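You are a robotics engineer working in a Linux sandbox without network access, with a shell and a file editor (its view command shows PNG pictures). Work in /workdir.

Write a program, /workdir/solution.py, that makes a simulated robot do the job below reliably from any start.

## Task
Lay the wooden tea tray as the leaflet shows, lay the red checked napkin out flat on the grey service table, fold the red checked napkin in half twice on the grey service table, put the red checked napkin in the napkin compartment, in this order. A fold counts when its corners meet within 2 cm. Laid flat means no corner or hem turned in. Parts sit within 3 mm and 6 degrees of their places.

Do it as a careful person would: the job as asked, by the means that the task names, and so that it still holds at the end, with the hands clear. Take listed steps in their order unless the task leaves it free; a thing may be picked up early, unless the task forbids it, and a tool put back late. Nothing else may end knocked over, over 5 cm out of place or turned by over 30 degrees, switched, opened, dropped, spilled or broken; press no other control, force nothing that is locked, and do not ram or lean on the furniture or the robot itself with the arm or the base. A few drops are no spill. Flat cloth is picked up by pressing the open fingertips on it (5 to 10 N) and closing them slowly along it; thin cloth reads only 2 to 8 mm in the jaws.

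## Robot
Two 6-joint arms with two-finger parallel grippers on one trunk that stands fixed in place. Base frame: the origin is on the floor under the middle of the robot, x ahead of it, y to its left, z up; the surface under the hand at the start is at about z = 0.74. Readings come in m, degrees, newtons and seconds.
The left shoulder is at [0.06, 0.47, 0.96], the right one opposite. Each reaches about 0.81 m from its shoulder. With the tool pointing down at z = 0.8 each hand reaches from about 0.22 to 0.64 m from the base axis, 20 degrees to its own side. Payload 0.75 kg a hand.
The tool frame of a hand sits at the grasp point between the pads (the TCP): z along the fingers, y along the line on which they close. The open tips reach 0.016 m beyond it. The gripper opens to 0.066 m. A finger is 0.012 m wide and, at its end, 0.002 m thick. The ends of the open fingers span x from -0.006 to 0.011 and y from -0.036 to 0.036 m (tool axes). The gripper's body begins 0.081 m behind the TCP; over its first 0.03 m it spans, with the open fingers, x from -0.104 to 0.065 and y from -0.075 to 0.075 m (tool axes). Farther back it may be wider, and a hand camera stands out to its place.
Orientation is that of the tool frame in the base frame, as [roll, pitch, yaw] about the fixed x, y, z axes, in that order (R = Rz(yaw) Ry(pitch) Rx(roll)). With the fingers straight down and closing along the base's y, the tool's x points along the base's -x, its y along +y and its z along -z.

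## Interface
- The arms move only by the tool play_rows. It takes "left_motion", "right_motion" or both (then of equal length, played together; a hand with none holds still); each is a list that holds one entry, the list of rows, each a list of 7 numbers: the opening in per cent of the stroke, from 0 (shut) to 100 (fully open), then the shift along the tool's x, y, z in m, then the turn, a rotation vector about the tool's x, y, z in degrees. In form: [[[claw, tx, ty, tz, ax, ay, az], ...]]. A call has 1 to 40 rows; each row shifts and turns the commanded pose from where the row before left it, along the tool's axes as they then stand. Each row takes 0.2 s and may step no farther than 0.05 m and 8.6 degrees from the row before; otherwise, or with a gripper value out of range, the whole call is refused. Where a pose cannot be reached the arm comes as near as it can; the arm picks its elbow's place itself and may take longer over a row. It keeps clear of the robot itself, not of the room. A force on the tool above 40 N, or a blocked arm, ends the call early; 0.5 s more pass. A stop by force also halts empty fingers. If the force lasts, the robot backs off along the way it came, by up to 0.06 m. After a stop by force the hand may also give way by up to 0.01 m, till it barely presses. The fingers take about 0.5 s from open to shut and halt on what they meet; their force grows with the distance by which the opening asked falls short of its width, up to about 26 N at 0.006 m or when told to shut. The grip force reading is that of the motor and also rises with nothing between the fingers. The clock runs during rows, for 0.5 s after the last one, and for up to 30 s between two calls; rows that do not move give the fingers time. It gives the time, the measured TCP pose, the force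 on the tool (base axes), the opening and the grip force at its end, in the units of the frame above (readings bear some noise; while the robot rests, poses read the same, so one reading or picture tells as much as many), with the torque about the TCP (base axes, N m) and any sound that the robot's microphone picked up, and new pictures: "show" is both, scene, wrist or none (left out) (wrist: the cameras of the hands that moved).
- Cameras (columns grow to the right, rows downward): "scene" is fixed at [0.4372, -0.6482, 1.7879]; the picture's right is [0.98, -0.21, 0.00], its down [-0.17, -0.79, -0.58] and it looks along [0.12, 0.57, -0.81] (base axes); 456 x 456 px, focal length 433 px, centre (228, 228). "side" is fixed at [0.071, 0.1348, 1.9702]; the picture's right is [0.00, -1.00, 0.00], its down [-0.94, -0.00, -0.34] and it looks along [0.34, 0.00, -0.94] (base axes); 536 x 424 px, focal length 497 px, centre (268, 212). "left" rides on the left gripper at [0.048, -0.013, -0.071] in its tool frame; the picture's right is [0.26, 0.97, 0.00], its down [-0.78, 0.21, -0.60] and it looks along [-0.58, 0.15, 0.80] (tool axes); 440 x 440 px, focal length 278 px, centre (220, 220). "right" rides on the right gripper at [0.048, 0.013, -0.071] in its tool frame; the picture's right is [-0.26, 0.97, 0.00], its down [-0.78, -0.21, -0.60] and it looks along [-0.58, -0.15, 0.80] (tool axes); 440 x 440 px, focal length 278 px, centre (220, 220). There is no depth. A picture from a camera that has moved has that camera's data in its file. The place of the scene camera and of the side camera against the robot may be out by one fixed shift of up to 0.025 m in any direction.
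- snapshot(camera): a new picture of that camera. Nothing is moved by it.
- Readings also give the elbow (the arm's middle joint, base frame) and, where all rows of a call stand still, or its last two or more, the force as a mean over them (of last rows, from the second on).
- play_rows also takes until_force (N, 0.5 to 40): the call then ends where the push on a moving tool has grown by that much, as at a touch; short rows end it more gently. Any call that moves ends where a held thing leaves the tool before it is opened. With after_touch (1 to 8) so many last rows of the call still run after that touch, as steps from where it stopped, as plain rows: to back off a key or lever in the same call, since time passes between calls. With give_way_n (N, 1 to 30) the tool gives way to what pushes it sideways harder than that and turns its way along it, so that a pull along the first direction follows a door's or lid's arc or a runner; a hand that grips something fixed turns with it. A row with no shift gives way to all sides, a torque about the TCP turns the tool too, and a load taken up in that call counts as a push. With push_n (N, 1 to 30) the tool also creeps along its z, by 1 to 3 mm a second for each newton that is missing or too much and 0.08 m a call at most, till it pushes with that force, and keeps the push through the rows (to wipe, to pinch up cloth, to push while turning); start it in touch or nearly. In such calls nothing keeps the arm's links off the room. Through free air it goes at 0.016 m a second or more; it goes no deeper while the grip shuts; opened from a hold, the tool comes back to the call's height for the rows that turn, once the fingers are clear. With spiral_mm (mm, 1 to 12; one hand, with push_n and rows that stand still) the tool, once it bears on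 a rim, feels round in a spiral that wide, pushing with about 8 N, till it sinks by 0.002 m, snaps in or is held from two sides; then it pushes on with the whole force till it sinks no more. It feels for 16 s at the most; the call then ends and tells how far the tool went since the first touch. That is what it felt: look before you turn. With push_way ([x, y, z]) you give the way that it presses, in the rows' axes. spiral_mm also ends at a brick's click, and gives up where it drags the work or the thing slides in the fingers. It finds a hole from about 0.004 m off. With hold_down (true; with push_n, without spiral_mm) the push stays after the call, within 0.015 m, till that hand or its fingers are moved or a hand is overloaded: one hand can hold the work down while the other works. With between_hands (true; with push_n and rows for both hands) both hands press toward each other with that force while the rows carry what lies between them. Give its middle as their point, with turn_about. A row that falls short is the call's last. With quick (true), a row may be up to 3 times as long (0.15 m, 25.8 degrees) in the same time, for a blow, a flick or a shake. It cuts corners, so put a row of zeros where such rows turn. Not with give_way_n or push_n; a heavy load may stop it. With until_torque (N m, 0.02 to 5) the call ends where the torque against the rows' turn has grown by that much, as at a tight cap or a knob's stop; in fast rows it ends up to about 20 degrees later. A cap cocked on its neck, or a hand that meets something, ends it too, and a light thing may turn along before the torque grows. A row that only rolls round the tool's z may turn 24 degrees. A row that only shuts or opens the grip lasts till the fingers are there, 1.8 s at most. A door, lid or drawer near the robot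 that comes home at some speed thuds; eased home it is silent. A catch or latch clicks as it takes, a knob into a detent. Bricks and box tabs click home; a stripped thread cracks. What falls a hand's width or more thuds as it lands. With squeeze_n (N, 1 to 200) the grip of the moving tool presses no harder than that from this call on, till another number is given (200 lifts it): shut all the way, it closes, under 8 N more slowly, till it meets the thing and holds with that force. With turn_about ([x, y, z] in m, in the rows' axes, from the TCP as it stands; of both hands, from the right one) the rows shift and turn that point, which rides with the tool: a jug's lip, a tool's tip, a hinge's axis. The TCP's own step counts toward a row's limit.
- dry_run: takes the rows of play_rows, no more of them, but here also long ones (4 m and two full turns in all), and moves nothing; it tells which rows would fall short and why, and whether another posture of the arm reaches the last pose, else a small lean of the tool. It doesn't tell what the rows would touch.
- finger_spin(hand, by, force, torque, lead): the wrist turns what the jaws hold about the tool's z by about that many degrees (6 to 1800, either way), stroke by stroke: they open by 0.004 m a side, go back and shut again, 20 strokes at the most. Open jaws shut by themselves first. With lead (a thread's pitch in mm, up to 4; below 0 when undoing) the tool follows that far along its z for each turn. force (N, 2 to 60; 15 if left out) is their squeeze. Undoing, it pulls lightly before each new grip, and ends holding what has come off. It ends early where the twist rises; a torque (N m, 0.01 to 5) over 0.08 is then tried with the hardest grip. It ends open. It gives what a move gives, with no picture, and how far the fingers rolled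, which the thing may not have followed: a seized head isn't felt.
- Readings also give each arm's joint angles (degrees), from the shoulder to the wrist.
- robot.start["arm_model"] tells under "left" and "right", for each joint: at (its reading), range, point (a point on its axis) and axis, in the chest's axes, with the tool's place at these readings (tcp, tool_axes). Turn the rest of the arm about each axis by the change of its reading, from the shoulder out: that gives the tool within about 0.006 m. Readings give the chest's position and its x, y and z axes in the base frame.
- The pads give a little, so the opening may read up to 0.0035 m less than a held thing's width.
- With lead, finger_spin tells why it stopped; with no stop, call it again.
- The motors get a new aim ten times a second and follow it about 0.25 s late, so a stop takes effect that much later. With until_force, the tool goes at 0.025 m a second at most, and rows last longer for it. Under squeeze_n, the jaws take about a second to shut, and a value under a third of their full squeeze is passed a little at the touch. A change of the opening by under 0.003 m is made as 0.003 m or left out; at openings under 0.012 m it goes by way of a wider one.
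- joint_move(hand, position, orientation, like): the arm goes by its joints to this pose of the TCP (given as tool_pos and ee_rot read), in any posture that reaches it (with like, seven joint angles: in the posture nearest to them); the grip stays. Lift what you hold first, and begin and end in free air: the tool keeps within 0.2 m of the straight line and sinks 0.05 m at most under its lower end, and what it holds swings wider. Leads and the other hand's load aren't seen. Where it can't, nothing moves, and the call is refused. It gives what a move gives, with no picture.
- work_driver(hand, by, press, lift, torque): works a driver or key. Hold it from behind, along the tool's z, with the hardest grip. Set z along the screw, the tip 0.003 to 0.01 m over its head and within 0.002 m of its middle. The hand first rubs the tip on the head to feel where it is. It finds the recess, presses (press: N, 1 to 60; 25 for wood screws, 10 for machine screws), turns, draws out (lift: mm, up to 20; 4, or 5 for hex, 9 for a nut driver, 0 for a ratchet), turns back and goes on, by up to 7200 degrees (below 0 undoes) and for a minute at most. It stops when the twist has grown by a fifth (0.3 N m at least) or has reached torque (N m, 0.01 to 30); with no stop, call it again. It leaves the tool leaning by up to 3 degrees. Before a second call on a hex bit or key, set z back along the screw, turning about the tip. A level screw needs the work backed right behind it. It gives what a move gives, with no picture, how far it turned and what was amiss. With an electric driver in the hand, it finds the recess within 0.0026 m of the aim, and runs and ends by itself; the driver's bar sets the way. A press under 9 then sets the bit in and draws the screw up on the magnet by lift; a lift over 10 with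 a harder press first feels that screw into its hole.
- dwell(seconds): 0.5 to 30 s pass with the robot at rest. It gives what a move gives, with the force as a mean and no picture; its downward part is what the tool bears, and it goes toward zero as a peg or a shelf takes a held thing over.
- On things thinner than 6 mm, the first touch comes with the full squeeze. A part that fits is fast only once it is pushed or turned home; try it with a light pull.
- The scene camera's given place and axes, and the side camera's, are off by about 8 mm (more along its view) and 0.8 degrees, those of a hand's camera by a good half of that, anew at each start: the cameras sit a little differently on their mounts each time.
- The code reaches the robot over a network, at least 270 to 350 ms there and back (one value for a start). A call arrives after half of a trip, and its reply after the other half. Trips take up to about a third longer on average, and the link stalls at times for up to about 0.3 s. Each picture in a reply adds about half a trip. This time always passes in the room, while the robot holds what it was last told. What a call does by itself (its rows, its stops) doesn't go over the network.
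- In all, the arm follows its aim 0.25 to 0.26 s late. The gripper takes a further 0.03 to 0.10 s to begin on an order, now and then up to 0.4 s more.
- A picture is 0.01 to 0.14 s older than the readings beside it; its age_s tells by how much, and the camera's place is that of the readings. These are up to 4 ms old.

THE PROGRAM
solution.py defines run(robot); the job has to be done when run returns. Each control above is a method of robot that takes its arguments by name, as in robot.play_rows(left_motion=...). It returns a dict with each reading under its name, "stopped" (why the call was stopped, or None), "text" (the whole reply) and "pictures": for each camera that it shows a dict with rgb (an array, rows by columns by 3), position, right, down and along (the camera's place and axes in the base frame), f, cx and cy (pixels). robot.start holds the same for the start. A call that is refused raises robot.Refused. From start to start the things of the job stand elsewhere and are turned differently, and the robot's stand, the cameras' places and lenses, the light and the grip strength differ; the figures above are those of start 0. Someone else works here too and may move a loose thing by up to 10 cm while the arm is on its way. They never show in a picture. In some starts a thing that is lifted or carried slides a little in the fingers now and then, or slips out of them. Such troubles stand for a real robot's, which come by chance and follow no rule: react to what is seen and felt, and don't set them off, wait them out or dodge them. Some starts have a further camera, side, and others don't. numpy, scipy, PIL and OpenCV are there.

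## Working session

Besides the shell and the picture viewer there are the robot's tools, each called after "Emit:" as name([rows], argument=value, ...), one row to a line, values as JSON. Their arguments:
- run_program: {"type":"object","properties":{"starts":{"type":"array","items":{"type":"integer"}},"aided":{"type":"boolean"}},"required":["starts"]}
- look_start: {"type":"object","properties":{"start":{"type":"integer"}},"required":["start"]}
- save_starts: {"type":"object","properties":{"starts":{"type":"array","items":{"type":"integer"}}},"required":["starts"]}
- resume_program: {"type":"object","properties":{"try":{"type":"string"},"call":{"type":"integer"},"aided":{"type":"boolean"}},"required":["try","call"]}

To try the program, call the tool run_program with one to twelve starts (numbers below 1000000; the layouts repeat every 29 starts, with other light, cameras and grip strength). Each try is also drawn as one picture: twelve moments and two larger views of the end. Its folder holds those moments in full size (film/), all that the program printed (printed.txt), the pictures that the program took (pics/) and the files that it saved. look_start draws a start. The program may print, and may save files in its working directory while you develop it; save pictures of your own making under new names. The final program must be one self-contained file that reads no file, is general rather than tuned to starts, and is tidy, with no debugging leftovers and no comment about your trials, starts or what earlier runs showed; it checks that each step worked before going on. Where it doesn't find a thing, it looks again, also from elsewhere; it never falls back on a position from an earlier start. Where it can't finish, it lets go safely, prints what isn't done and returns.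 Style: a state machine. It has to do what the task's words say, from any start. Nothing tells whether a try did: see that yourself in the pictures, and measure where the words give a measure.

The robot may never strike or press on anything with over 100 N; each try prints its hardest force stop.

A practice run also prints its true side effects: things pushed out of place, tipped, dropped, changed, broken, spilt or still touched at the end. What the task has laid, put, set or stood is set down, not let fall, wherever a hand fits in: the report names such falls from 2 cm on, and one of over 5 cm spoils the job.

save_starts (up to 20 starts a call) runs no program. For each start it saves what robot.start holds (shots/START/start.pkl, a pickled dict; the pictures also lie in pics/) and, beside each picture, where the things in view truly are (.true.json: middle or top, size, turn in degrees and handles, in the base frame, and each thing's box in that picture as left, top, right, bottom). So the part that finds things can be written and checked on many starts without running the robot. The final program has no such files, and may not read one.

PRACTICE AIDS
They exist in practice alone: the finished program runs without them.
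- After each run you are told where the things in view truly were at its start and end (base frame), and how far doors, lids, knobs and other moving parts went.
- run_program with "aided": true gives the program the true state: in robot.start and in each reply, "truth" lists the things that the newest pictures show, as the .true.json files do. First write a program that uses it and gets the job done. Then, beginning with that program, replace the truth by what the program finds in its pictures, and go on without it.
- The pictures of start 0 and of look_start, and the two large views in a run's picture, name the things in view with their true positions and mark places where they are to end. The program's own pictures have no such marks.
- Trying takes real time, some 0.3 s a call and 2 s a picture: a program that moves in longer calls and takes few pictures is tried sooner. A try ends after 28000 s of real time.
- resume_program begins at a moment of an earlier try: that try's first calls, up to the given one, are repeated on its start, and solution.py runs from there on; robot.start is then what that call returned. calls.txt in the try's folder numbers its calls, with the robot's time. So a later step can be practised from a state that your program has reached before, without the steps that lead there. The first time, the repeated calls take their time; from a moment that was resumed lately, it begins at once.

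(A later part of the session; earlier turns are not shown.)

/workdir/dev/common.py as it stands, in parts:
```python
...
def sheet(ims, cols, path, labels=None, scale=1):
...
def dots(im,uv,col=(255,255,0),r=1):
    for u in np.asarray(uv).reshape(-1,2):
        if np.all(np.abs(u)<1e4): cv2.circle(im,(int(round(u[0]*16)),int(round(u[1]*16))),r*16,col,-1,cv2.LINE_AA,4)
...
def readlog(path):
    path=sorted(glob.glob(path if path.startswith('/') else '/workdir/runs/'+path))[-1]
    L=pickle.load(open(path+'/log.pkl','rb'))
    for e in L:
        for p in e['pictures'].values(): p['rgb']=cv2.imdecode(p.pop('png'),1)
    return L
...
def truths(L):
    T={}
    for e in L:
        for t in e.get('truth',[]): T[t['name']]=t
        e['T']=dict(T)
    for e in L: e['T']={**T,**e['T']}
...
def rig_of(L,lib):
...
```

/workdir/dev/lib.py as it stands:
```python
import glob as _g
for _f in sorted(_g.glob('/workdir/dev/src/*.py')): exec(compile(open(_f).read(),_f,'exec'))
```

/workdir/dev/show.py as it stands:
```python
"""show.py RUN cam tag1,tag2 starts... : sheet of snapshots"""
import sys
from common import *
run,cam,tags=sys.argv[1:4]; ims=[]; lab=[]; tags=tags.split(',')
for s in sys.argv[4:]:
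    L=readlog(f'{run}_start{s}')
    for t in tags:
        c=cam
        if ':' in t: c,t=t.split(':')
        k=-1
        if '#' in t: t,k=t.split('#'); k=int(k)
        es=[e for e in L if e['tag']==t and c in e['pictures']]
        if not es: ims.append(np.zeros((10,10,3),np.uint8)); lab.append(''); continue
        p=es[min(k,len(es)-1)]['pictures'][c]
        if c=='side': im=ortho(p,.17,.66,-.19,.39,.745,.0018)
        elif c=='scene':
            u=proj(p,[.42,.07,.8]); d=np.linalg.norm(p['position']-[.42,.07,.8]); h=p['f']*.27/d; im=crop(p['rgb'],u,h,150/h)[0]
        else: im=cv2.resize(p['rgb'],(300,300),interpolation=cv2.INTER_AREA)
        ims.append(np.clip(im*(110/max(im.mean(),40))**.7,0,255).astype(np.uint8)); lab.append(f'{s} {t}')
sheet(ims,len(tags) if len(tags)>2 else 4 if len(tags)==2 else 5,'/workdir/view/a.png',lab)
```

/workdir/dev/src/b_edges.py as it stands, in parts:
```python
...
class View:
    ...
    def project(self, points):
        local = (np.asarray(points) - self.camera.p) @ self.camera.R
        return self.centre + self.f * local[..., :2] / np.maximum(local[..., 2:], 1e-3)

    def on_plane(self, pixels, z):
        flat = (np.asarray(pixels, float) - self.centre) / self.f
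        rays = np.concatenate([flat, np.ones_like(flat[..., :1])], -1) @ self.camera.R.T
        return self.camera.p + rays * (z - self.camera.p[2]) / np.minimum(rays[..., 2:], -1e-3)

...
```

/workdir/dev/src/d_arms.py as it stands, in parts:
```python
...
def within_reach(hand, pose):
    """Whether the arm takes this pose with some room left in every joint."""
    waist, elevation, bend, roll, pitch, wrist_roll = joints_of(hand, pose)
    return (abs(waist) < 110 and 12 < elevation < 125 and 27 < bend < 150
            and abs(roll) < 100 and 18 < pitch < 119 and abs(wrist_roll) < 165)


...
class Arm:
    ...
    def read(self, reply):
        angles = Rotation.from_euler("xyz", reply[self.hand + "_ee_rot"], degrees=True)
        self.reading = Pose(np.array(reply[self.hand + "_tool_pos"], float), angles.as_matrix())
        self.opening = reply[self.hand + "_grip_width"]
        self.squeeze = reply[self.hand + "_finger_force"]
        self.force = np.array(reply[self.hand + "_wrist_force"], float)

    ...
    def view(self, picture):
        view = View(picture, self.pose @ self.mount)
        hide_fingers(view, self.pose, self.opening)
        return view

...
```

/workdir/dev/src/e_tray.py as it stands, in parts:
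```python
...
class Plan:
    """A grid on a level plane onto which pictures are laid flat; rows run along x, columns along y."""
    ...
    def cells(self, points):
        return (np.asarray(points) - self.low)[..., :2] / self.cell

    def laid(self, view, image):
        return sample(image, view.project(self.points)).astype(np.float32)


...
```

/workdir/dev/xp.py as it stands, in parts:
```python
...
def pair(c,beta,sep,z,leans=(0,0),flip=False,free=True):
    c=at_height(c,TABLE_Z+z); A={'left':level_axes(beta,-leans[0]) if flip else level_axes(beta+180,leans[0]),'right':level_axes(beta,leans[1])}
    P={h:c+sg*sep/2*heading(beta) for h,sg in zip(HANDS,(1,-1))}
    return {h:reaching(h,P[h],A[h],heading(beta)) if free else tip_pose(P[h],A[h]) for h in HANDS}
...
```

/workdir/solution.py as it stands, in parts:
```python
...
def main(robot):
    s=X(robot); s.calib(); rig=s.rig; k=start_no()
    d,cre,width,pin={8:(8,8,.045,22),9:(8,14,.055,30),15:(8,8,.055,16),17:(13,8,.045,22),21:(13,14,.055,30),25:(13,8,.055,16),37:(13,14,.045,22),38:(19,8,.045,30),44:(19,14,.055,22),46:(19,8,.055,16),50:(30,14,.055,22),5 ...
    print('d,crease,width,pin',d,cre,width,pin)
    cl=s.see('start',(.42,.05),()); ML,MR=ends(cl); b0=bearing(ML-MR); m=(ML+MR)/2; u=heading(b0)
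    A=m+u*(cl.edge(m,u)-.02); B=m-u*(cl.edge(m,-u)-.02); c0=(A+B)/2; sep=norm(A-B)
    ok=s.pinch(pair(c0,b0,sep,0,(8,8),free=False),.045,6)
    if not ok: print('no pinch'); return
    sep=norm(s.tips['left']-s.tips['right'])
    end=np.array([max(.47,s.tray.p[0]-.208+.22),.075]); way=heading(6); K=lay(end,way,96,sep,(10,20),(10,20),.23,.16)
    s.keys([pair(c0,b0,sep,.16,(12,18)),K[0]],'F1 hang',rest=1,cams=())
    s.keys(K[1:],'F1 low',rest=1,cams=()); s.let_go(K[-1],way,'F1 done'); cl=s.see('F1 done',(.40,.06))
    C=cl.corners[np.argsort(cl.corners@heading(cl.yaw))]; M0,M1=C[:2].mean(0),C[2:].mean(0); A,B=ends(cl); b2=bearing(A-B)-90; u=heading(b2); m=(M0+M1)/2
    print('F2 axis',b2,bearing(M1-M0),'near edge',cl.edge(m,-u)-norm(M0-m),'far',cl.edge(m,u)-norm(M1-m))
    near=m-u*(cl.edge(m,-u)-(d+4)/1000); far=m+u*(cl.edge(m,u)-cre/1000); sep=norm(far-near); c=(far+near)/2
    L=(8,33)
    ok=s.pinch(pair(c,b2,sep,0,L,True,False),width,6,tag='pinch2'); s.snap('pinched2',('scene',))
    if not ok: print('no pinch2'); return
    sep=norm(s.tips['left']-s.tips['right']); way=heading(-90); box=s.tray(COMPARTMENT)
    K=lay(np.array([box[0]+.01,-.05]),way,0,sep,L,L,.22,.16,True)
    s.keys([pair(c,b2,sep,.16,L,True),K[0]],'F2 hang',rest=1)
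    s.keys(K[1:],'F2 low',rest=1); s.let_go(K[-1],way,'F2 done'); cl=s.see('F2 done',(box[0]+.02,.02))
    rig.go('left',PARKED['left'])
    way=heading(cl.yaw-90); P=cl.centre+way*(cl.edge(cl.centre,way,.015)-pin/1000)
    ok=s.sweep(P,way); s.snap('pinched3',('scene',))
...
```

View /workdir/view/b.png

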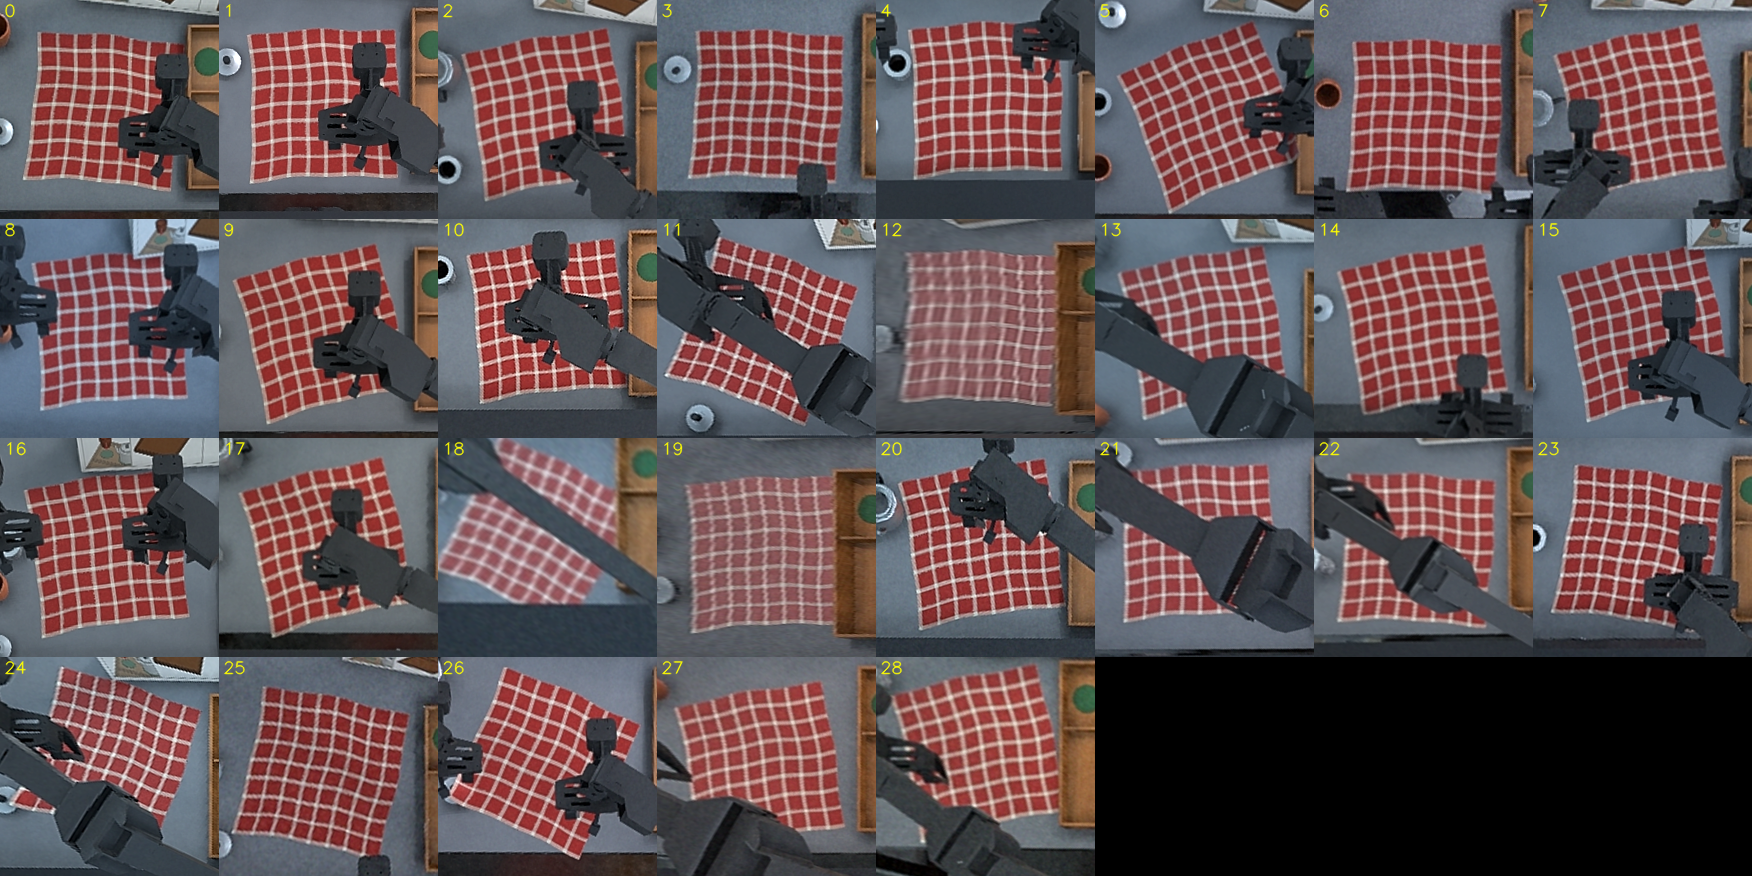

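```bash
cd /workdir/dev; python3 - <<'E'
s=open('../solution.py').read()
s=s.replace("end=np.array([max(.47,s.tray.p[0]-.208+.22),.075])","end=np.array([max(.44,s.tray.p[0]-.208+.195),.095])")
s=s.replace("    L=(8,33)\n","    L=next(((a,41-a) for a in(8,6,4,2) if within_reach('left',pair(c,b2,sep,0,(a,0),True,False)['left'])),(0,41)); print('leans',L)\n")
open('../solution.py','w').write(s)
E
python3 mock.py 9; grep -E "UNREACH|NO TILT|leans" /tmp/mock/out.txt
```

```text
done | real 1
calls 52 time 107.4
leans (0, 41)
  UNREACH left [-44.393   7.182  15.469   0.     81.713 -44.393]
```

Emit:
run_program(starts=[8,9,15,17,21,25,37,38,44,46,50,54], aided=true)

```text
start 8: the program ran to its end; ended at 131 s after 51 calls; force stops 0; side effects: none; picture: runs/011_start8/film.png
truly, at the start (base frame, m): small steel teapot middle [0.56, 0.443, 0.78], turned 32.0 degrees; tea infuser middle [0.292, 0.388, 0.764], turned -69.0 degrees; teapot lid middle [0.387, 0.442, 0.755], turned -68.0 degrees; clay cup middle [0.42, 0.318, 0.771], turned -158.0 degrees; red checked napkin middle [0.433, 0.08, 0.741], its own corners [[0.254, 0.235, 0.741], [0.279, -0.087, 0.741], [0.601, -0.069, 0.744], [0.576, 0.253, 0.741]], 100% lying open; grey service table top [0.52, 0.04, 0.74], turned -90.0 degrees; napkin compartment top [0.319, -0.305, 0.746], turned -90.0 degrees; wooden tea tray middle [0.388, -0.305, 0.753], turned -90.0 degrees
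truly, at the end (base frame, m): small steel teapot middle [0.56, 0.443, 0.78], turned 32.0 degrees; tea infuser middle [0.292, 0.388, 0.764], turned -69.0 degrees; teapot lid middle [0.387, 0.442, 0.755], turned -68.0 degrees; clay cup middle [0.42, 0.318, 0.771], turned -158.0 degrees; red checked napkin middle [0.319, -0.285, 0.75], its own corners [[0.22, -0.217, 0.748], [0.221, -0.221, 0.747], [0.338, -0.166, 0.776], [0.321, -0.184, 0.774]], 33% lying open; grey service table top [0.52, 0.04, 0.74], turned -90.0 degrees; napkin compartment top [0.319, -0.305, 0.746], turned -90.0 degrees; wooden tea tray middle [0.388, -0.305, 0.753], turned -90.0 degrees; arm hub middle [0.445, -0.825, 0.752], turned -90.0 degrees
done | real 481

start 9: the program ran to its end; ended at 137 s after 49 calls; force stops 0; side effects: none; picture: runs/011_start9/film.png
truly, at the start (base frame, m): small steel teapot middle [0.533, 0.534, 0.78], turned -125.0 degrees; tea infuser middle [0.425, 0.307, 0.764], turned 35.0 degrees; teapot lid middle [0.285, 0.337, 0.755], turned 0.0 degrees; clay cup middle [0.36, 0.516, 0.771], turned 153.0 degrees; red checked napkin middle [0.439, 0.065, 0.74], its own corners [[0.236, 0.186, 0.741], [0.317, -0.126, 0.741], [0.631, -0.052, 0.741], [0.55, 0.261, 0.741]], 100% lying open; grey service table top [0.57, 0.09, 0.74], turned -90.0 degrees; napkin compartment top [0.369, -0.255, 0.746], turned -90.0 degrees; wooden tea tray middle [0.438, -0.255, 0.753], turned -90.0 degrees
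truly, at the end (base frame, m): small steel teapot middle [0.533, 0.534, 0.78], turned -125.0 degrees; tea infuser middle [0.425, 0.307, 0.764], turned 35.0 degrees; teapot lid middle [0.285, 0.337, 0.755], turned 0.0 degrees; clay cup middle [0.36, 0.516, 0.771], turned 153.0 degrees; red checked napkin middle [0.373, -0.249, 0.75], its own corners [[0.271, -0.188, 0.747], [0.307, -0.172, 0.747], [0.305, -0.172, 0.748], [0.293, -0.171, 0.747]], 28% lying open; grey service table top [0.57, 0.09, 0.74], turned -90.0 degrees; napkin compartment top [0.369, -0.255, 0.746], turned -90.0 degrees; wooden tea tray middle [0.438, -0.255, 0.753], turned -90.0 degrees; locking collar middle [0.405, -0.82, 0.747], turned -90.0 degrees; arm hub middle [0.495, -0.775, 0.752], turned -90.0 degrees
done | real 475

start 15: the program ran to its end; ended at 129 s after 52 calls; force stops 0; side effects: none; picture: runs/011_start15/film.png
truly, at the start (base frame, m): small steel teapot middle [0.591, 0.38, 0.78], turned -140.0 degrees; tea infuser middle [0.345, 0.328, 0.764], turned -103.0 degrees; teapot lid middle [0.457, 0.404, 0.755], turned -177.0 degrees; clay cup middle [0.439, 0.546, 0.771], turned 44.0 degrees; red checked napkin middle [0.467, 0.069, 0.74], its own corners [[0.267, 0.196, 0.741], [0.339, -0.119, 0.741], [0.655, -0.053, 0.746], [0.583, 0.262, 0.741]], 100% lying open; grey service table top [0.57, 0.09, 0.74], turned -90.0 degrees; napkin compartment top [0.369, -0.255, 0.746], turned -90.0 degrees; wooden tea tray middle [0.438, -0.255, 0.753], turned -90.0 degrees
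truly, at the end (base frame, m): small steel teapot middle [0.591, 0.38, 0.78], turned -140.0 degrees; tea infuser middle [0.345, 0.328, 0.764], turned -103.0 degrees; teapot lid middle [0.457, 0.404, 0.755], turned -177.0 degrees; clay cup middle [0.439, 0.546, 0.771], turned 44.0 degrees; red checked napkin middle [0.37, -0.25, 0.749], its own corners [[0.273, -0.185, 0.747], [0.297, -0.182, 0.747], [0.297, -0.167, 0.747], [0.299, -0.167, 0.749]], 29% lying open; grey service table top [0.57, 0.09, 0.74], turned -90.0 degrees; napkin compartment top [0.369, -0.255, 0.746], turned -90.0 degrees; wooden tea tray middle [0.438, -0.255, 0.753], turned -90.0 degrees; locking collar middle [0.405, -0.82, 0.747], turned -90.0 degrees; arm hub middle [0.495, -0.775, 0.752], turned -90.0 degrees
done | real 465

start 17: the program ran to its end; ended at 129 s after 51 calls; force stops 0; side effects: none; picture: runs/011_start17/film.png
truly, at the start (base frame, m): small steel teapot middle [0.604, 0.325, 0.78], turned -82.0 degrees; tea infuser middle [0.387, 0.353, 0.764], turned -89.0 degrees; teapot lid middle [0.368, 0.518, 0.755], turned 15.0 degrees; clay cup middle [0.497, 0.596, 0.771], turned 27.0 degrees; red checked napkin middle [0.412, 0.103, 0.74], its own corners [[0.209, 0.225, 0.74], [0.289, -0.088, 0.741], [0.604, -0.014, 0.741], [0.523, 0.299, 0.741]], 100% lying open; grey service table top [0.57, 0.09, 0.74], turned -90.0 degrees; napkin compartment top [0.369, -0.255, 0.746], turned -90.0 degrees; wooden tea tray middle [0.438, -0.255, 0.753], turned -90.0 degrees
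truly, at the end (base frame, m): small steel teapot middle [0.604, 0.325, 0.78], turned -82.0 degrees; tea infuser middle [0.387, 0.353, 0.764], turned -89.0 degrees; teapot lid middle [0.368, 0.518, 0.755], turned 15.0 degrees; clay cup middle [0.497, 0.596, 0.771], turned 27.0 degrees; red checked napkin middle [0.366, -0.256, 0.75], its own corners [[0.269, -0.187, 0.759], [0.292, -0.194, 0.746], [0.305, -0.176, 0.747], [0.291, -0.169, 0.747]], 28% lying open; grey service table top [0.57, 0.09, 0.74], turned -90.0 degrees; napkin compartment top [0.369, -0.255, 0.746], turned -90.0 degrees; wooden tea tray middle [0.438, -0.255, 0.753], turned -90.0 degrees; locking collar middle [0.405, -0.82, 0.747], turned -90.0 degrees; arm hub middle [0.495, -0.775, 0.752], turned -90.0 degrees
done | real 486

start 21: the program ran to its end; ended at 123 s after 51 calls; force stops 0; side effects: none; picture: runs/011_start21/film.png
truly, at the start (base frame, m): small steel teapot middle [0.552, 0.508, 0.78], turned -7.0 degrees; tea infuser middle [0.471, 0.34, 0.764], turned 47.0 degrees; teapot lid middle [0.632, 0.29, 0.755], turned 68.0 degrees; clay cup middle [0.289, 0.48, 0.771], turned 123.0 degrees; red checked napkin middle [0.453, 0.127, 0.74], its own corners [[0.279, 0.287, 0.741], [0.294, -0.035, 0.741], [0.617, -0.027, 0.741], [0.602, 0.296, 0.741]], 100% lying open; grey service table top [0.57, 0.09, 0.74], turned -90.0 degrees; napkin compartment top [0.369, -0.255, 0.746], turned -90.0 degrees; wooden tea tray middle [0.438, -0.255, 0.753], turned -90.0 degrees
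truly, at the end (base frame, m): small steel teapot middle [0.552, 0.508, 0.78], turned -7.0 degrees; tea infuser middle [0.471, 0.34, 0.764], turned 47.0 degrees; teapot lid middle [0.632, 0.29, 0.755], turned 68.0 degrees; clay cup middle [0.289, 0.48, 0.771], turned 123.0 degrees; red checked napkin middle [0.371, -0.226, 0.753], its own corners [[0.269, -0.156, 0.763], [0.269, -0.194, 0.765], [0.476, -0.115, 0.762], [0.39, -0.105, 0.759]], 38% lying open; grey service table top [0.57, 0.09, 0.74], turned -90.0 degrees; napkin compartment top [0.369, -0.255, 0.746], turned -90.0 degrees; wooden tea tray middle [0.438, -0.255, 0.753], turned -90.0 degrees; locking collar middle [0.405, -0.82, 0.747], turned -90.0 degrees; arm hub middle [0.495, -0.775, 0.752], turned -90.0 degrees
done | real 426

start 25: the program ran to its end; ended at 141 s after 50 calls; force stops 0; side effects: none; picture: runs/011_start25/film.png
truly, at the start (base frame, m): small steel teapot middle [0.621, 0.435, 0.78], turned 65.0 degrees; tea infuser middle [0.486, 0.322, 0.764], turned 172.0 degrees; teapot lid middle [0.316, 0.312, 0.755], turned 99.0 degrees; clay cup middle [0.493, 0.578, 0.771], turned -99.0 degrees; red checked napkin middle [0.468, 0.088, 0.74], its own corners [[0.337, 0.285, 0.741], [0.276, -0.033, 0.741], [0.592, -0.1, 0.741], [0.653, 0.217, 0.741]], 100% lying open; grey service table top [0.57, 0.09, 0.74], turned -90.0 degrees; napkin compartment top [0.369, -0.255, 0.746], turned -90.0 degrees; wooden tea tray middle [0.438, -0.255, 0.753], turned -90.0 degrees
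truly, at the end (base frame, m): small steel teapot middle [0.621, 0.435, 0.78], turned 65.0 degrees; tea infuser middle [0.486, 0.322, 0.764], turned 172.0 degrees; teapot lid middle [0.316, 0.312, 0.755], turned 99.0 degrees; clay cup middle [0.493, 0.578, 0.771], turned -99.0 degrees; red checked napkin middle [0.374, -0.241, 0.75], its own corners [[0.269, -0.179, 0.747], [0.275, -0.184, 0.747], [0.385, -0.121, 0.771], [0.36, -0.135, 0.767]], 34% lying open; grey service table top [0.57, 0.09, 0.74], turned -90.0 degrees; napkin compartment top [0.369, -0.255, 0.746], turned -90.0 degrees; wooden tea tray middle [0.438, -0.255, 0.753], turned -90.0 degrees; locking collar middle [0.405, -0.82, 0.747], turned -90.0 degrees; arm hub middle [0.495, -0.775, 0.752], turned -90.0 degrees
done | real 501

start 37: the program ran to its end; ended at 135 s after 49 calls; force stops 0; side effects: none; picture: runs/011_start37/film.png
truly, at the start (base frame, m): small steel teapot middle [0.56, 0.443, 0.78], turned 32.0 degrees; tea infuser middle [0.292, 0.388, 0.764], turned -69.0 degrees; teapot lid middle [0.387, 0.442, 0.755], turned -68.0 degrees; clay cup middle [0.42, 0.318, 0.771], turned -158.0 degrees; red checked napkin middle [0.433, 0.08, 0.741], its own corners [[0.254, 0.235, 0.741], [0.279, -0.087, 0.741], [0.601, -0.069, 0.744], [0.576, 0.253, 0.741]], 100% lying open; grey service table top [0.52, 0.04, 0.74], turned -90.0 degrees; napkin compartment top [0.319, -0.305, 0.746], turned -90.0 degrees; wooden tea tray middle [0.388, -0.305, 0.753], turned -90.0 degrees
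truly, at the end (base frame, m): small steel teapot middle [0.56, 0.443, 0.78], turned 32.0 degrees; tea infuser middle [0.292, 0.388, 0.764], turned -69.0 degrees; teapot lid middle [0.387, 0.442, 0.755], turned -68.0 degrees; clay cup middle [0.42, 0.318, 0.771], turned -158.0 degrees; red checked napkin middle [0.321, -0.313, 0.751], its own corners [[0.22, -0.238, 0.747], [0.267, -0.247, 0.747], [0.261, -0.238, 0.747], [0.231, -0.236, 0.747]], 28% lying open; grey service table top [0.52, 0.04, 0.74], turned -90.0 degrees; napkin compartment top [0.319, -0.305, 0.746], turned -90.0 degrees; wooden tea tray middle [0.388, -0.305, 0.753], turned -90.0 degrees; arm hub middle [0.445, -0.825, 0.752], turned -90.0 degrees
done | real 484

start 38: the program ran to its end; ended at 124 s after 50 calls; force stops 0; side effects: none; picture: runs/011_start38/film.png
truly, at the start (base frame, m): small steel teapot middle [0.533, 0.534, 0.78], turned -125.0 degrees; tea infuser middle [0.425, 0.307, 0.764], turned 35.0 degrees; teapot lid middle [0.285, 0.337, 0.755], turned 0.0 degrees; clay cup middle [0.36, 0.516, 0.771], turned 153.0 degrees; red checked napkin middle [0.439, 0.065, 0.74], its own corners [[0.236, 0.186, 0.741], [0.317, -0.126, 0.741], [0.631, -0.052, 0.741], [0.55, 0.261, 0.741]], 100% lying open; grey service table top [0.57, 0.09, 0.74], turned -90.0 degrees; napkin compartment top [0.369, -0.255, 0.746], turned -90.0 degrees; wooden tea tray middle [0.438, -0.255, 0.753], turned -90.0 degrees
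truly, at the end (base frame, m): small steel teapot middle [0.533, 0.534, 0.78], turned -125.0 degrees; tea infuser middle [0.425, 0.307, 0.764], turned 35.0 degrees; teapot lid middle [0.285, 0.337, 0.755], turned 0.0 degrees; clay cup middle [0.36, 0.516, 0.771], turned 153.0 degrees; red checked napkin middle [0.38, -0.238, 0.752], its own corners [[0.271, -0.152, 0.747], [0.273, -0.188, 0.747], [0.461, -0.138, 0.771], [0.438, -0.124, 0.777]], 37% lying open; grey service table top [0.57, 0.09, 0.74], turned -90.0 degrees; napkin compartment top [0.369, -0.255, 0.746], turned -90.0 degrees; wooden tea tray middle [0.438, -0.255, 0.753], turned -90.0 degrees; locking collar middle [0.405, -0.82, 0.747], turned -90.0 degrees; arm hub middle [0.495, -0.775, 0.752], turned -90.0 degrees
done | real 428

start 44: the program ran to its end; ended at 136 s after 52 calls; force stops 0; side effects: none; picture: runs/011_start44/film.png
truly, at the start (base frame, m): small steel teapot middle [0.591, 0.38, 0.78], turned -140.0 degrees; tea infuser middle [0.345, 0.328, 0.764], turned -103.0 degrees; teapot lid middle [0.457, 0.404, 0.755], turned -177.0 degrees; clay cup middle [0.439, 0.546, 0.771], turned 44.0 degrees; red checked napkin middle [0.467, 0.069, 0.74], its own corners [[0.267, 0.196, 0.741], [0.339, -0.119, 0.741], [0.655, -0.053, 0.746], [0.583, 0.262, 0.741]], 100% lying open; grey service table top [0.57, 0.09, 0.74], turned -90.0 degrees; napkin compartment top [0.369, -0.255, 0.746], turned -90.0 degrees; wooden tea tray middle [0.438, -0.255, 0.753], turned -90.0 degrees
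truly, at the end (base frame, m): small steel teapot middle [0.591, 0.38, 0.78], turned -140.0 degrees; tea infuser middle [0.345, 0.328, 0.764], turned -103.0 degrees; teapot lid middle [0.457, 0.404, 0.755], turned -177.0 degrees; clay cup middle [0.439, 0.546, 0.771], turned 44.0 degrees; red checked napkin middle [0.369, -0.255, 0.75], its own corners [[0.27, -0.185, 0.747], [0.29, -0.203, 0.747], [0.301, -0.184, 0.747], [0.283, -0.182, 0.747]], 27% lying open; grey service table top [0.57, 0.09, 0.74], turned -90.0 degrees; napkin compartment top [0.369, -0.255, 0.746], turned -90.0 degrees; wooden tea tray middle [0.438, -0.255, 0.753], turned -90.0 degrees; locking collar middle [0.405, -0.82, 0.747], turned -90.0 degrees; arm hub middle [0.495, -0.775, 0.752], turned -90.0 degrees
done | real 487

start 46: the program ran to its end; ended at 132 s after 50 calls; force stops 0; side effects: none; picture: runs/011_start46/film.png
truly, at the start (base frame, m): small steel teapot middle [0.604, 0.325, 0.78], turned -82.0 degrees; tea infuser middle [0.387, 0.353, 0.764], turned -89.0 degrees; teapot lid middle [0.368, 0.518, 0.755], turned 15.0 degrees; clay cup middle [0.497, 0.596, 0.771], turned 27.0 degrees; red checked napkin middle [0.412, 0.103, 0.74], its own corners [[0.209, 0.225, 0.74], [0.289, -0.088, 0.741], [0.604, -0.014, 0.741], [0.523, 0.299, 0.741]], 100% lying open; grey service table top [0.57, 0.09, 0.74], turned -90.0 degrees; napkin compartment top [0.369, -0.255, 0.746], turned -90.0 degrees; wooden tea tray middle [0.438, -0.255, 0.753], turned -90.0 degrees
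truly, at the end (base frame, m): small steel teapot middle [0.604, 0.325, 0.78], turned -82.0 degrees; tea infuser middle [0.387, 0.353, 0.764], turned -89.0 degrees; teapot lid middle [0.368, 0.518, 0.755], turned 15.0 degrees; clay cup middle [0.497, 0.596, 0.771], turned 27.0 degrees; red checked napkin middle [0.374, -0.238, 0.75], its own corners [[0.269, -0.16, 0.747], [0.27, -0.196, 0.747], [0.38, -0.137, 0.772], [0.365, -0.134, 0.779]], 34% lying open; grey service table top [0.57, 0.09, 0.74], turned -90.0 degrees; napkin compartment top [0.369, -0.255, 0.746], turned -90.0 degrees; wooden tea tray middle [0.438, -0.255, 0.753], turned -90.0 degrees; locking collar middle [0.405, -0.82, 0.747], turned -90.0 degrees; arm hub middle [0.495, -0.775, 0.752], turned -90.0 degrees
done | real 477

start 50: the program ran to its end; ended at 126 s after 49 calls; force stops 0; side effects: none; picture: runs/011_start50/film.png
truly, at the start (base frame, m): small steel teapot middle [0.552, 0.508, 0.78], turned -7.0 degrees; tea infuser middle [0.471, 0.34, 0.764], turned 47.0 degrees; teapot lid middle [0.632, 0.29, 0.755], turned 68.0 degrees; clay cup middle [0.289, 0.48, 0.771], turned 123.0 degrees; red checked napkin middle [0.453, 0.127, 0.74], its own corners [[0.279, 0.287, 0.741], [0.294, -0.035, 0.741], [0.617, -0.027, 0.741], [0.602, 0.296, 0.741]], 100% lying open; grey service table top [0.57, 0.09, 0.74], turned -90.0 degrees; napkin compartment top [0.369, -0.255, 0.746], turned -90.0 degrees; wooden tea tray middle [0.438, -0.255, 0.753], turned -90.0 degrees; tea tray leaflet middle [0.768, 0.002, 0.873], turned -86.0 degrees
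truly, at the end (base frame, m): small steel teapot middle [0.552, 0.508, 0.78], turned -7.0 degrees; tea infuser middle [0.471, 0.34, 0.764], turned 47.0 degrees; teapot lid middle [0.632, 0.29, 0.755], turned 68.0 degrees; clay cup middle [0.289, 0.48, 0.771], turned 123.0 degrees; red checked napkin middle [0.367, -0.253, 0.75], its own corners [[0.276, -0.176, 0.747], [0.283, -0.184, 0.747], [0.304, -0.174, 0.747], [0.295, -0.174, 0.748]], 27% lying open; grey service table top [0.57, 0.09, 0.74], turned -90.0 degrees; napkin compartment top [0.369, -0.255, 0.746], turned -90.0 degrees; wooden tea tray middle [0.438, -0.255, 0.753], turned -90.0 degrees; locking collar middle [0.405, -0.82, 0.747], turned -90.0 degrees; arm hub middle [0.495, -0.775, 0.752], turned -90.0 degrees
done | real 512

start 54: the program ran to its end; ended at 132 s after 52 calls; force stops 0; side effects: none; picture: runs/011_start54/film.png
truly, at the start (base frame, m): small steel teapot middle [0.621, 0.435, 0.78], turned 65.0 degrees; tea infuser middle [0.486, 0.322, 0.764], turned 172.0 degrees; teapot lid middle [0.316, 0.312, 0.755], turned 99.0 degrees; clay cup middle [0.493, 0.578, 0.771], turned -99.0 degrees; red checked napkin middle [0.468, 0.088, 0.74], its own corners [[0.337, 0.285, 0.741], [0.276, -0.033, 0.741], [0.592, -0.1, 0.741], [0.653, 0.217, 0.741]], 100% lying open; grey service table top [0.57, 0.09, 0.74], turned -90.0 degrees; napkin compartment top [0.369, -0.255, 0.746], turned -90.0 degrees; wooden tea tray middle [0.438, -0.255, 0.753], turned -90.0 degrees
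truly, at the end (base frame, m): small steel teapot middle [0.621, 0.435, 0.78], turned 65.0 degrees; tea infuser middle [0.486, 0.322, 0.764], turned 172.0 degrees; teapot lid middle [0.316, 0.312, 0.755], turned 99.0 degrees; clay cup middle [0.493, 0.578, 0.771], turned -99.0 degrees; red checked napkin middle [0.361, -0.263, 0.753], its own corners [[0.252, -0.221, 0.765], [0.269, -0.202, 0.753], [0.301, -0.176, 0.747], [0.42, -0.14, 0.759]], 32% lying open; grey service table top [0.57, 0.09, 0.74], turned -90.0 degrees; napkin compartment top [0.369, -0.255, 0.746], turned -90.0 degrees; wooden tea tray middle [0.438, -0.255, 0.753], turned -90.0 degrees; locking collar middle [0.405, -0.82, 0.747], turned -90.0 degrees; arm hub middle [0.495, -0.775, 0.752], turned -90.0 degrees
done | real 443
```

```bash
cd /workdir/dev; for s in 8 9 15 17 21 25 37 38 44 46 50 54; do echo "== $s $(head -1 ../runs/011_start$s/out.txt) $(grep -E 'leans|UNREACH' ../runs/011_start$s/out.txt | cut -c1-40| tr '\n' ' ')"; grep -E "^F. done|^C done" ../runs/011_start$s/out.txt | sed 's/\[\[.*\]\]//' | tr '\n' '|'; echo;  grep -E "lifted" ../runs/011_start$s/out.txt | tail -2 | grep -oE "w[0-9.]+" | tr '\n' ' '; echo; done; python3 show.py 011 side "F1 done,scene:F2 hang,scene:F2 low,F2 done,scene:pinched3,scene:C low" 9 21 44 50 38
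```

```text
== 8 d,crease,width,pin 8 8 0.045 22 leans (8, 33) 
F1 done  top 0.76 open 0.52 d [324, 7, 322, 14, 331, 316]|F2 done  top 0.774 open 0.31 d [20, 109, 78, 108, 109, 121]|C done  top 0.778 open 0.33 d [4, 132, 25, 109, 132, 110]|
w2.3 w2.3 w1.8 
== 9 d,crease,width,pin 8 14 0.055 30 leans (8, 33) 
F1 done  top 0.756 open 0.52 d [322, 5, 323, 13, 327, 319]|F2 done  top 0.762 open 0.27 d [26, 10, 14, 8, 22, 19]|C done  top 0.765 open 0.28 d [39, 2, 12, 28, 38, 14]|
w1.6 w3.2 w2.8 
== 15 d,crease,width,pin 8 8 0.055 16 leans (8, 33) 
F1 done  top 0.755 open 0.51 d [324, 5, 323, 12, 328, 320]|F2 done  top 0.769 open 0.26 d [22, 15, 1, 14, 14, 16]|C done  top 0.77 open 0.29 d [24, 15, 3, 32, 30, 15]|
w3.8 w3.2 w1.6 
== 17 d,crease,width,pin 13 8 0.045 22 leans (8, 33) 
F1 done  top 0.755 open 0.53 d [323, 5, 322, 13, 327, 318]|F2 done  top 0.777 open 0.27 d [34, 25, 18, 13, 30, 30]|C done  top 0.777 open 0.28 d [27, 22, 16, 31, 40, 25]|
w1.7 w2.0 w8.4 
== 21 d,crease,width,pin 13 14 0.055 30 leans (8, 33) 
F1 done  top 0.756 open 0.53 d [322, 6, 323, 12, 327, 319]|F2 done  top 0.788 open 0.38 d [46, 215, 107, 135, 209, 162]|C done  top 0.775 open 0.38 d [38, 222, 87, 131, 211, 150]|
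w1.6 w1.9 w9.5 
== 25 d,crease,width,pin 13 8 0.055 16 leans (8, 33) 
F1 done  top 0.756 open 0.53 d [323, 6, 305, 35, 329, 299]|F2 done  top 0.777 open 0.31 d [25, 99, 16, 101, 93, 110]|C done  top 0.776 open 0.34 d [8, 129, 29, 103, 132, 100]|
w2.7 w11.1 w2.1 
== 37 d,crease,width,pin 13 14 0.045 22 leans (8, 33) 
F1 done  top 0.756 open 0.53 d [324, 5, 305, 36, 329, 300]|F2 done  top 0.777 open 0.28 d [48, 11, 13, 30, 37, 20]|C done  top 0.784 open 0.28 d [48, 11, 30, 11, 41, 38]|
w1.6 w2.2 w7.4 
== 38 d,crease,width,pin 19 8 0.045 30 leans (8, 33) 
F1 done  top 0.755 open 0.52 d [323, 5, 323, 13, 328, 318]|F2 done  top 0.769 open 0.37 d [37, 202, 34, 182, 206, 183]|C done  top 0.787 open 0.37 d [36, 196, 28, 172, 192, 180]|
w1.7 w2.0 w1.8 
== 44 d,crease,width,pin 19 14 0.055 22 leans (8, 33) 
F1 done  top 0.755 open 0.52 d [323, 4, 323, 8, 327, 320]|F2 done  top 0.771 open 0.27 d [28, 23, 19, 13, 32, 23]|C done  top 0.779 open 0.27 d [27, 22, 18, 13, 31, 22]|
w1.6 w3.7 w8.5 
== 46 d,crease,width,pin 19 8 0.055 16 leans (8, 33) 
F1 done  top 0.755 open 0.53 d [323, 5, 323, 7, 328, 318]|F2 done  top 0.772 open 0.32 d [41, 97, 68, 109, 97, 133]|C done  top 0.779 open 0.34 d [36, 127, 17, 104, 116, 118]|
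w2.1 w9.2 w1.6 
== 50 d,crease,width,pin 30 14 0.055 22 leans (8, 33) 
F1 done  top 0.763 open 0.51 d [322, 8, 322, 9, 326, 317]|F2 done  top 0.764 open 0.28 d [41, 49, 9, 17, 26, 45]|C done  top 0.77 open 0.27 d [11, 23, 9, 19, 28, 16]|
w3.4 w3.6 w2.8 
== 54 d,crease,width,pin 30 8 0.045 30 leans (8, 33) 
F1 done  top 0.755 open 0.54 d [323, 4, 323, 11, 327, 319]|F2 done  top 0.771 open 0.32 d [8, 59, 124, 182, 62, 177]|C done  top 0.785 open 0.32 d [28, 42, 125, 187, 69, 163]|
w1.8 w2.1 w2.9 
```

View /workdir/view/a.png

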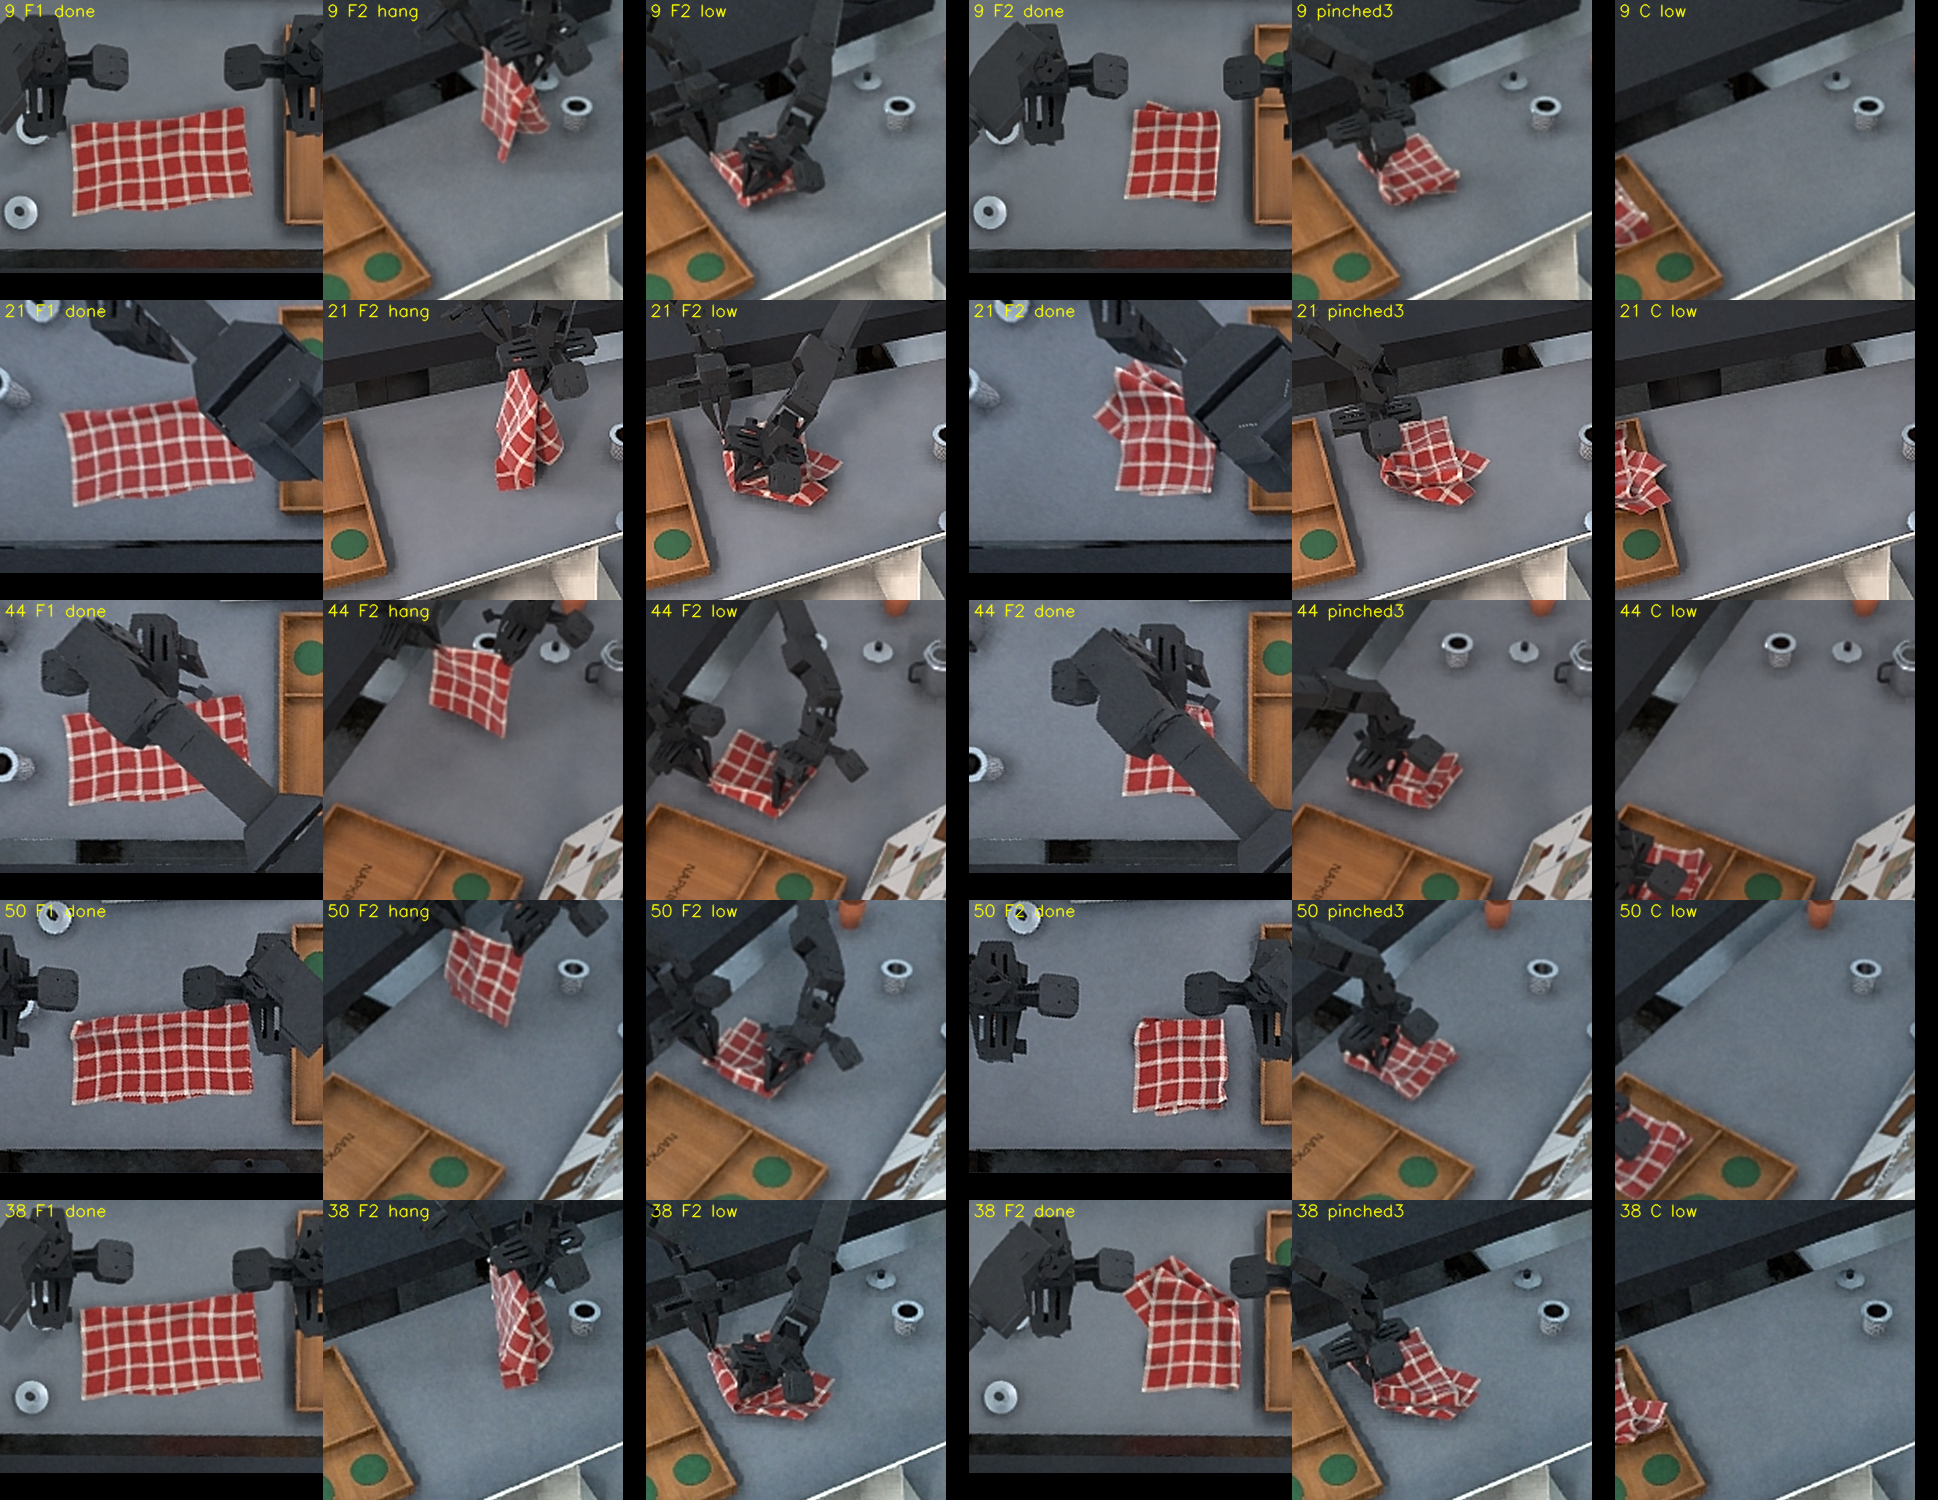

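```bash
cd /workdir/dev; cat > zoom.py <<'E'
"""zoom.py RUN tags starts: ortho crops round the napkin from the wrist cameras"""
import sys
from common import *
from lib import *
run,tags=sys.argv[1:3]; ims=[]; lab=[]; tags=tags.split(',')
for s in sys.argv[3:]:
    L=readlog(f'{run}_start{s}'); truths(L); rig=rig_of(L,globals())
    for t in tags:
        h,t=t.split(':'); es=[e for e in L if e['tag']==t and h in e['pictures']]
        if not es: ims.append(np.zeros((9,9,3),np.uint8)); lab.append(''); continue
        e=es[-1]; rig[h].read(e); v=rig[h].view(e['pictures'][h]); N=e['T']['red checked napkin']; C=np.array(N['own_corners']); c=np.array(N['centre'])
        P=Plan(c[:2]-.125,c[:2]+.125,.00085,c[2]-.003); im=np.dstack([P.laid(v,v.rgb[...,k].astype(np.float32)) for k in range(3)])
        im=np.clip(im*(115/im.mean())**.8,0,255).astype(np.uint8)
        for k,col in enumerate([(255,255,0),(0,255,0),(0,255,255),(80,80,255)]): dots(im,P.cells(v.on_plane(v.project(C[k]),P.low[2]))[::-1],col,3)
        ims.append(im[::-1,::-1]); lab.append(f'{s} {t}')
        if h=='left' or t=='C done': print(s,t,np.round((C-C.mean(0))*1000).astype(int).tolist())
sheet(ims,6,'/workdir/view/a.png',lab)
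E
python3 zoom.py 011 "left:F2 done,right:F2 done,right:C done" 9 15 17 44 50 37
```

```text
9 F2 done [[-12, 7, 0], [8, -10, -1], [9, -1, 0], [-4, 5, 0]]
9 C done [[-23, -12, 0], [13, 4, 0], [11, 4, 1], [-1, 5, 0]]
15 F2 done [[-10, 7, 0], [2, -12, -1], [3, 3, 0], [4, 4, 0]]
15 C done [[-18, -10, -1], [6, -7, -1], [6, 8, -1], [8, 8, 1]]
17 F2 done [[-13, 12, 0], [-2, -20, 0], [14, -1, 0], [0, 10, 0]]
17 C done [[-20, -6, 9], [3, -13, -4], [16, 6, -3], [2, 12, -3]]
44 F2 done [[-15, 8, 0], [0, -16, 0], [16, 1, 0], [-2, 7, 0]]
44 C done [[-16, 4, 0], [4, -15, 0], [15, 5, 0], [-3, 7, 0]]
50 F2 done [[-9, 12, 0], [-16, -28, 0], [17, 8, 0], [8, 10, 0]]
50 C done [[-13, 1, 0], [-7, -7, 0], [15, 3, 0], [6, 3, 1]]
37 F2 done [[-23, 18, 0], [16, -10, -1], [9, -2, 0], [-3, -5, 0]]
37 C done [[-25, 2, 0], [22, -7, 0], [16, 2, 0], [-14, 4, 0]]
```

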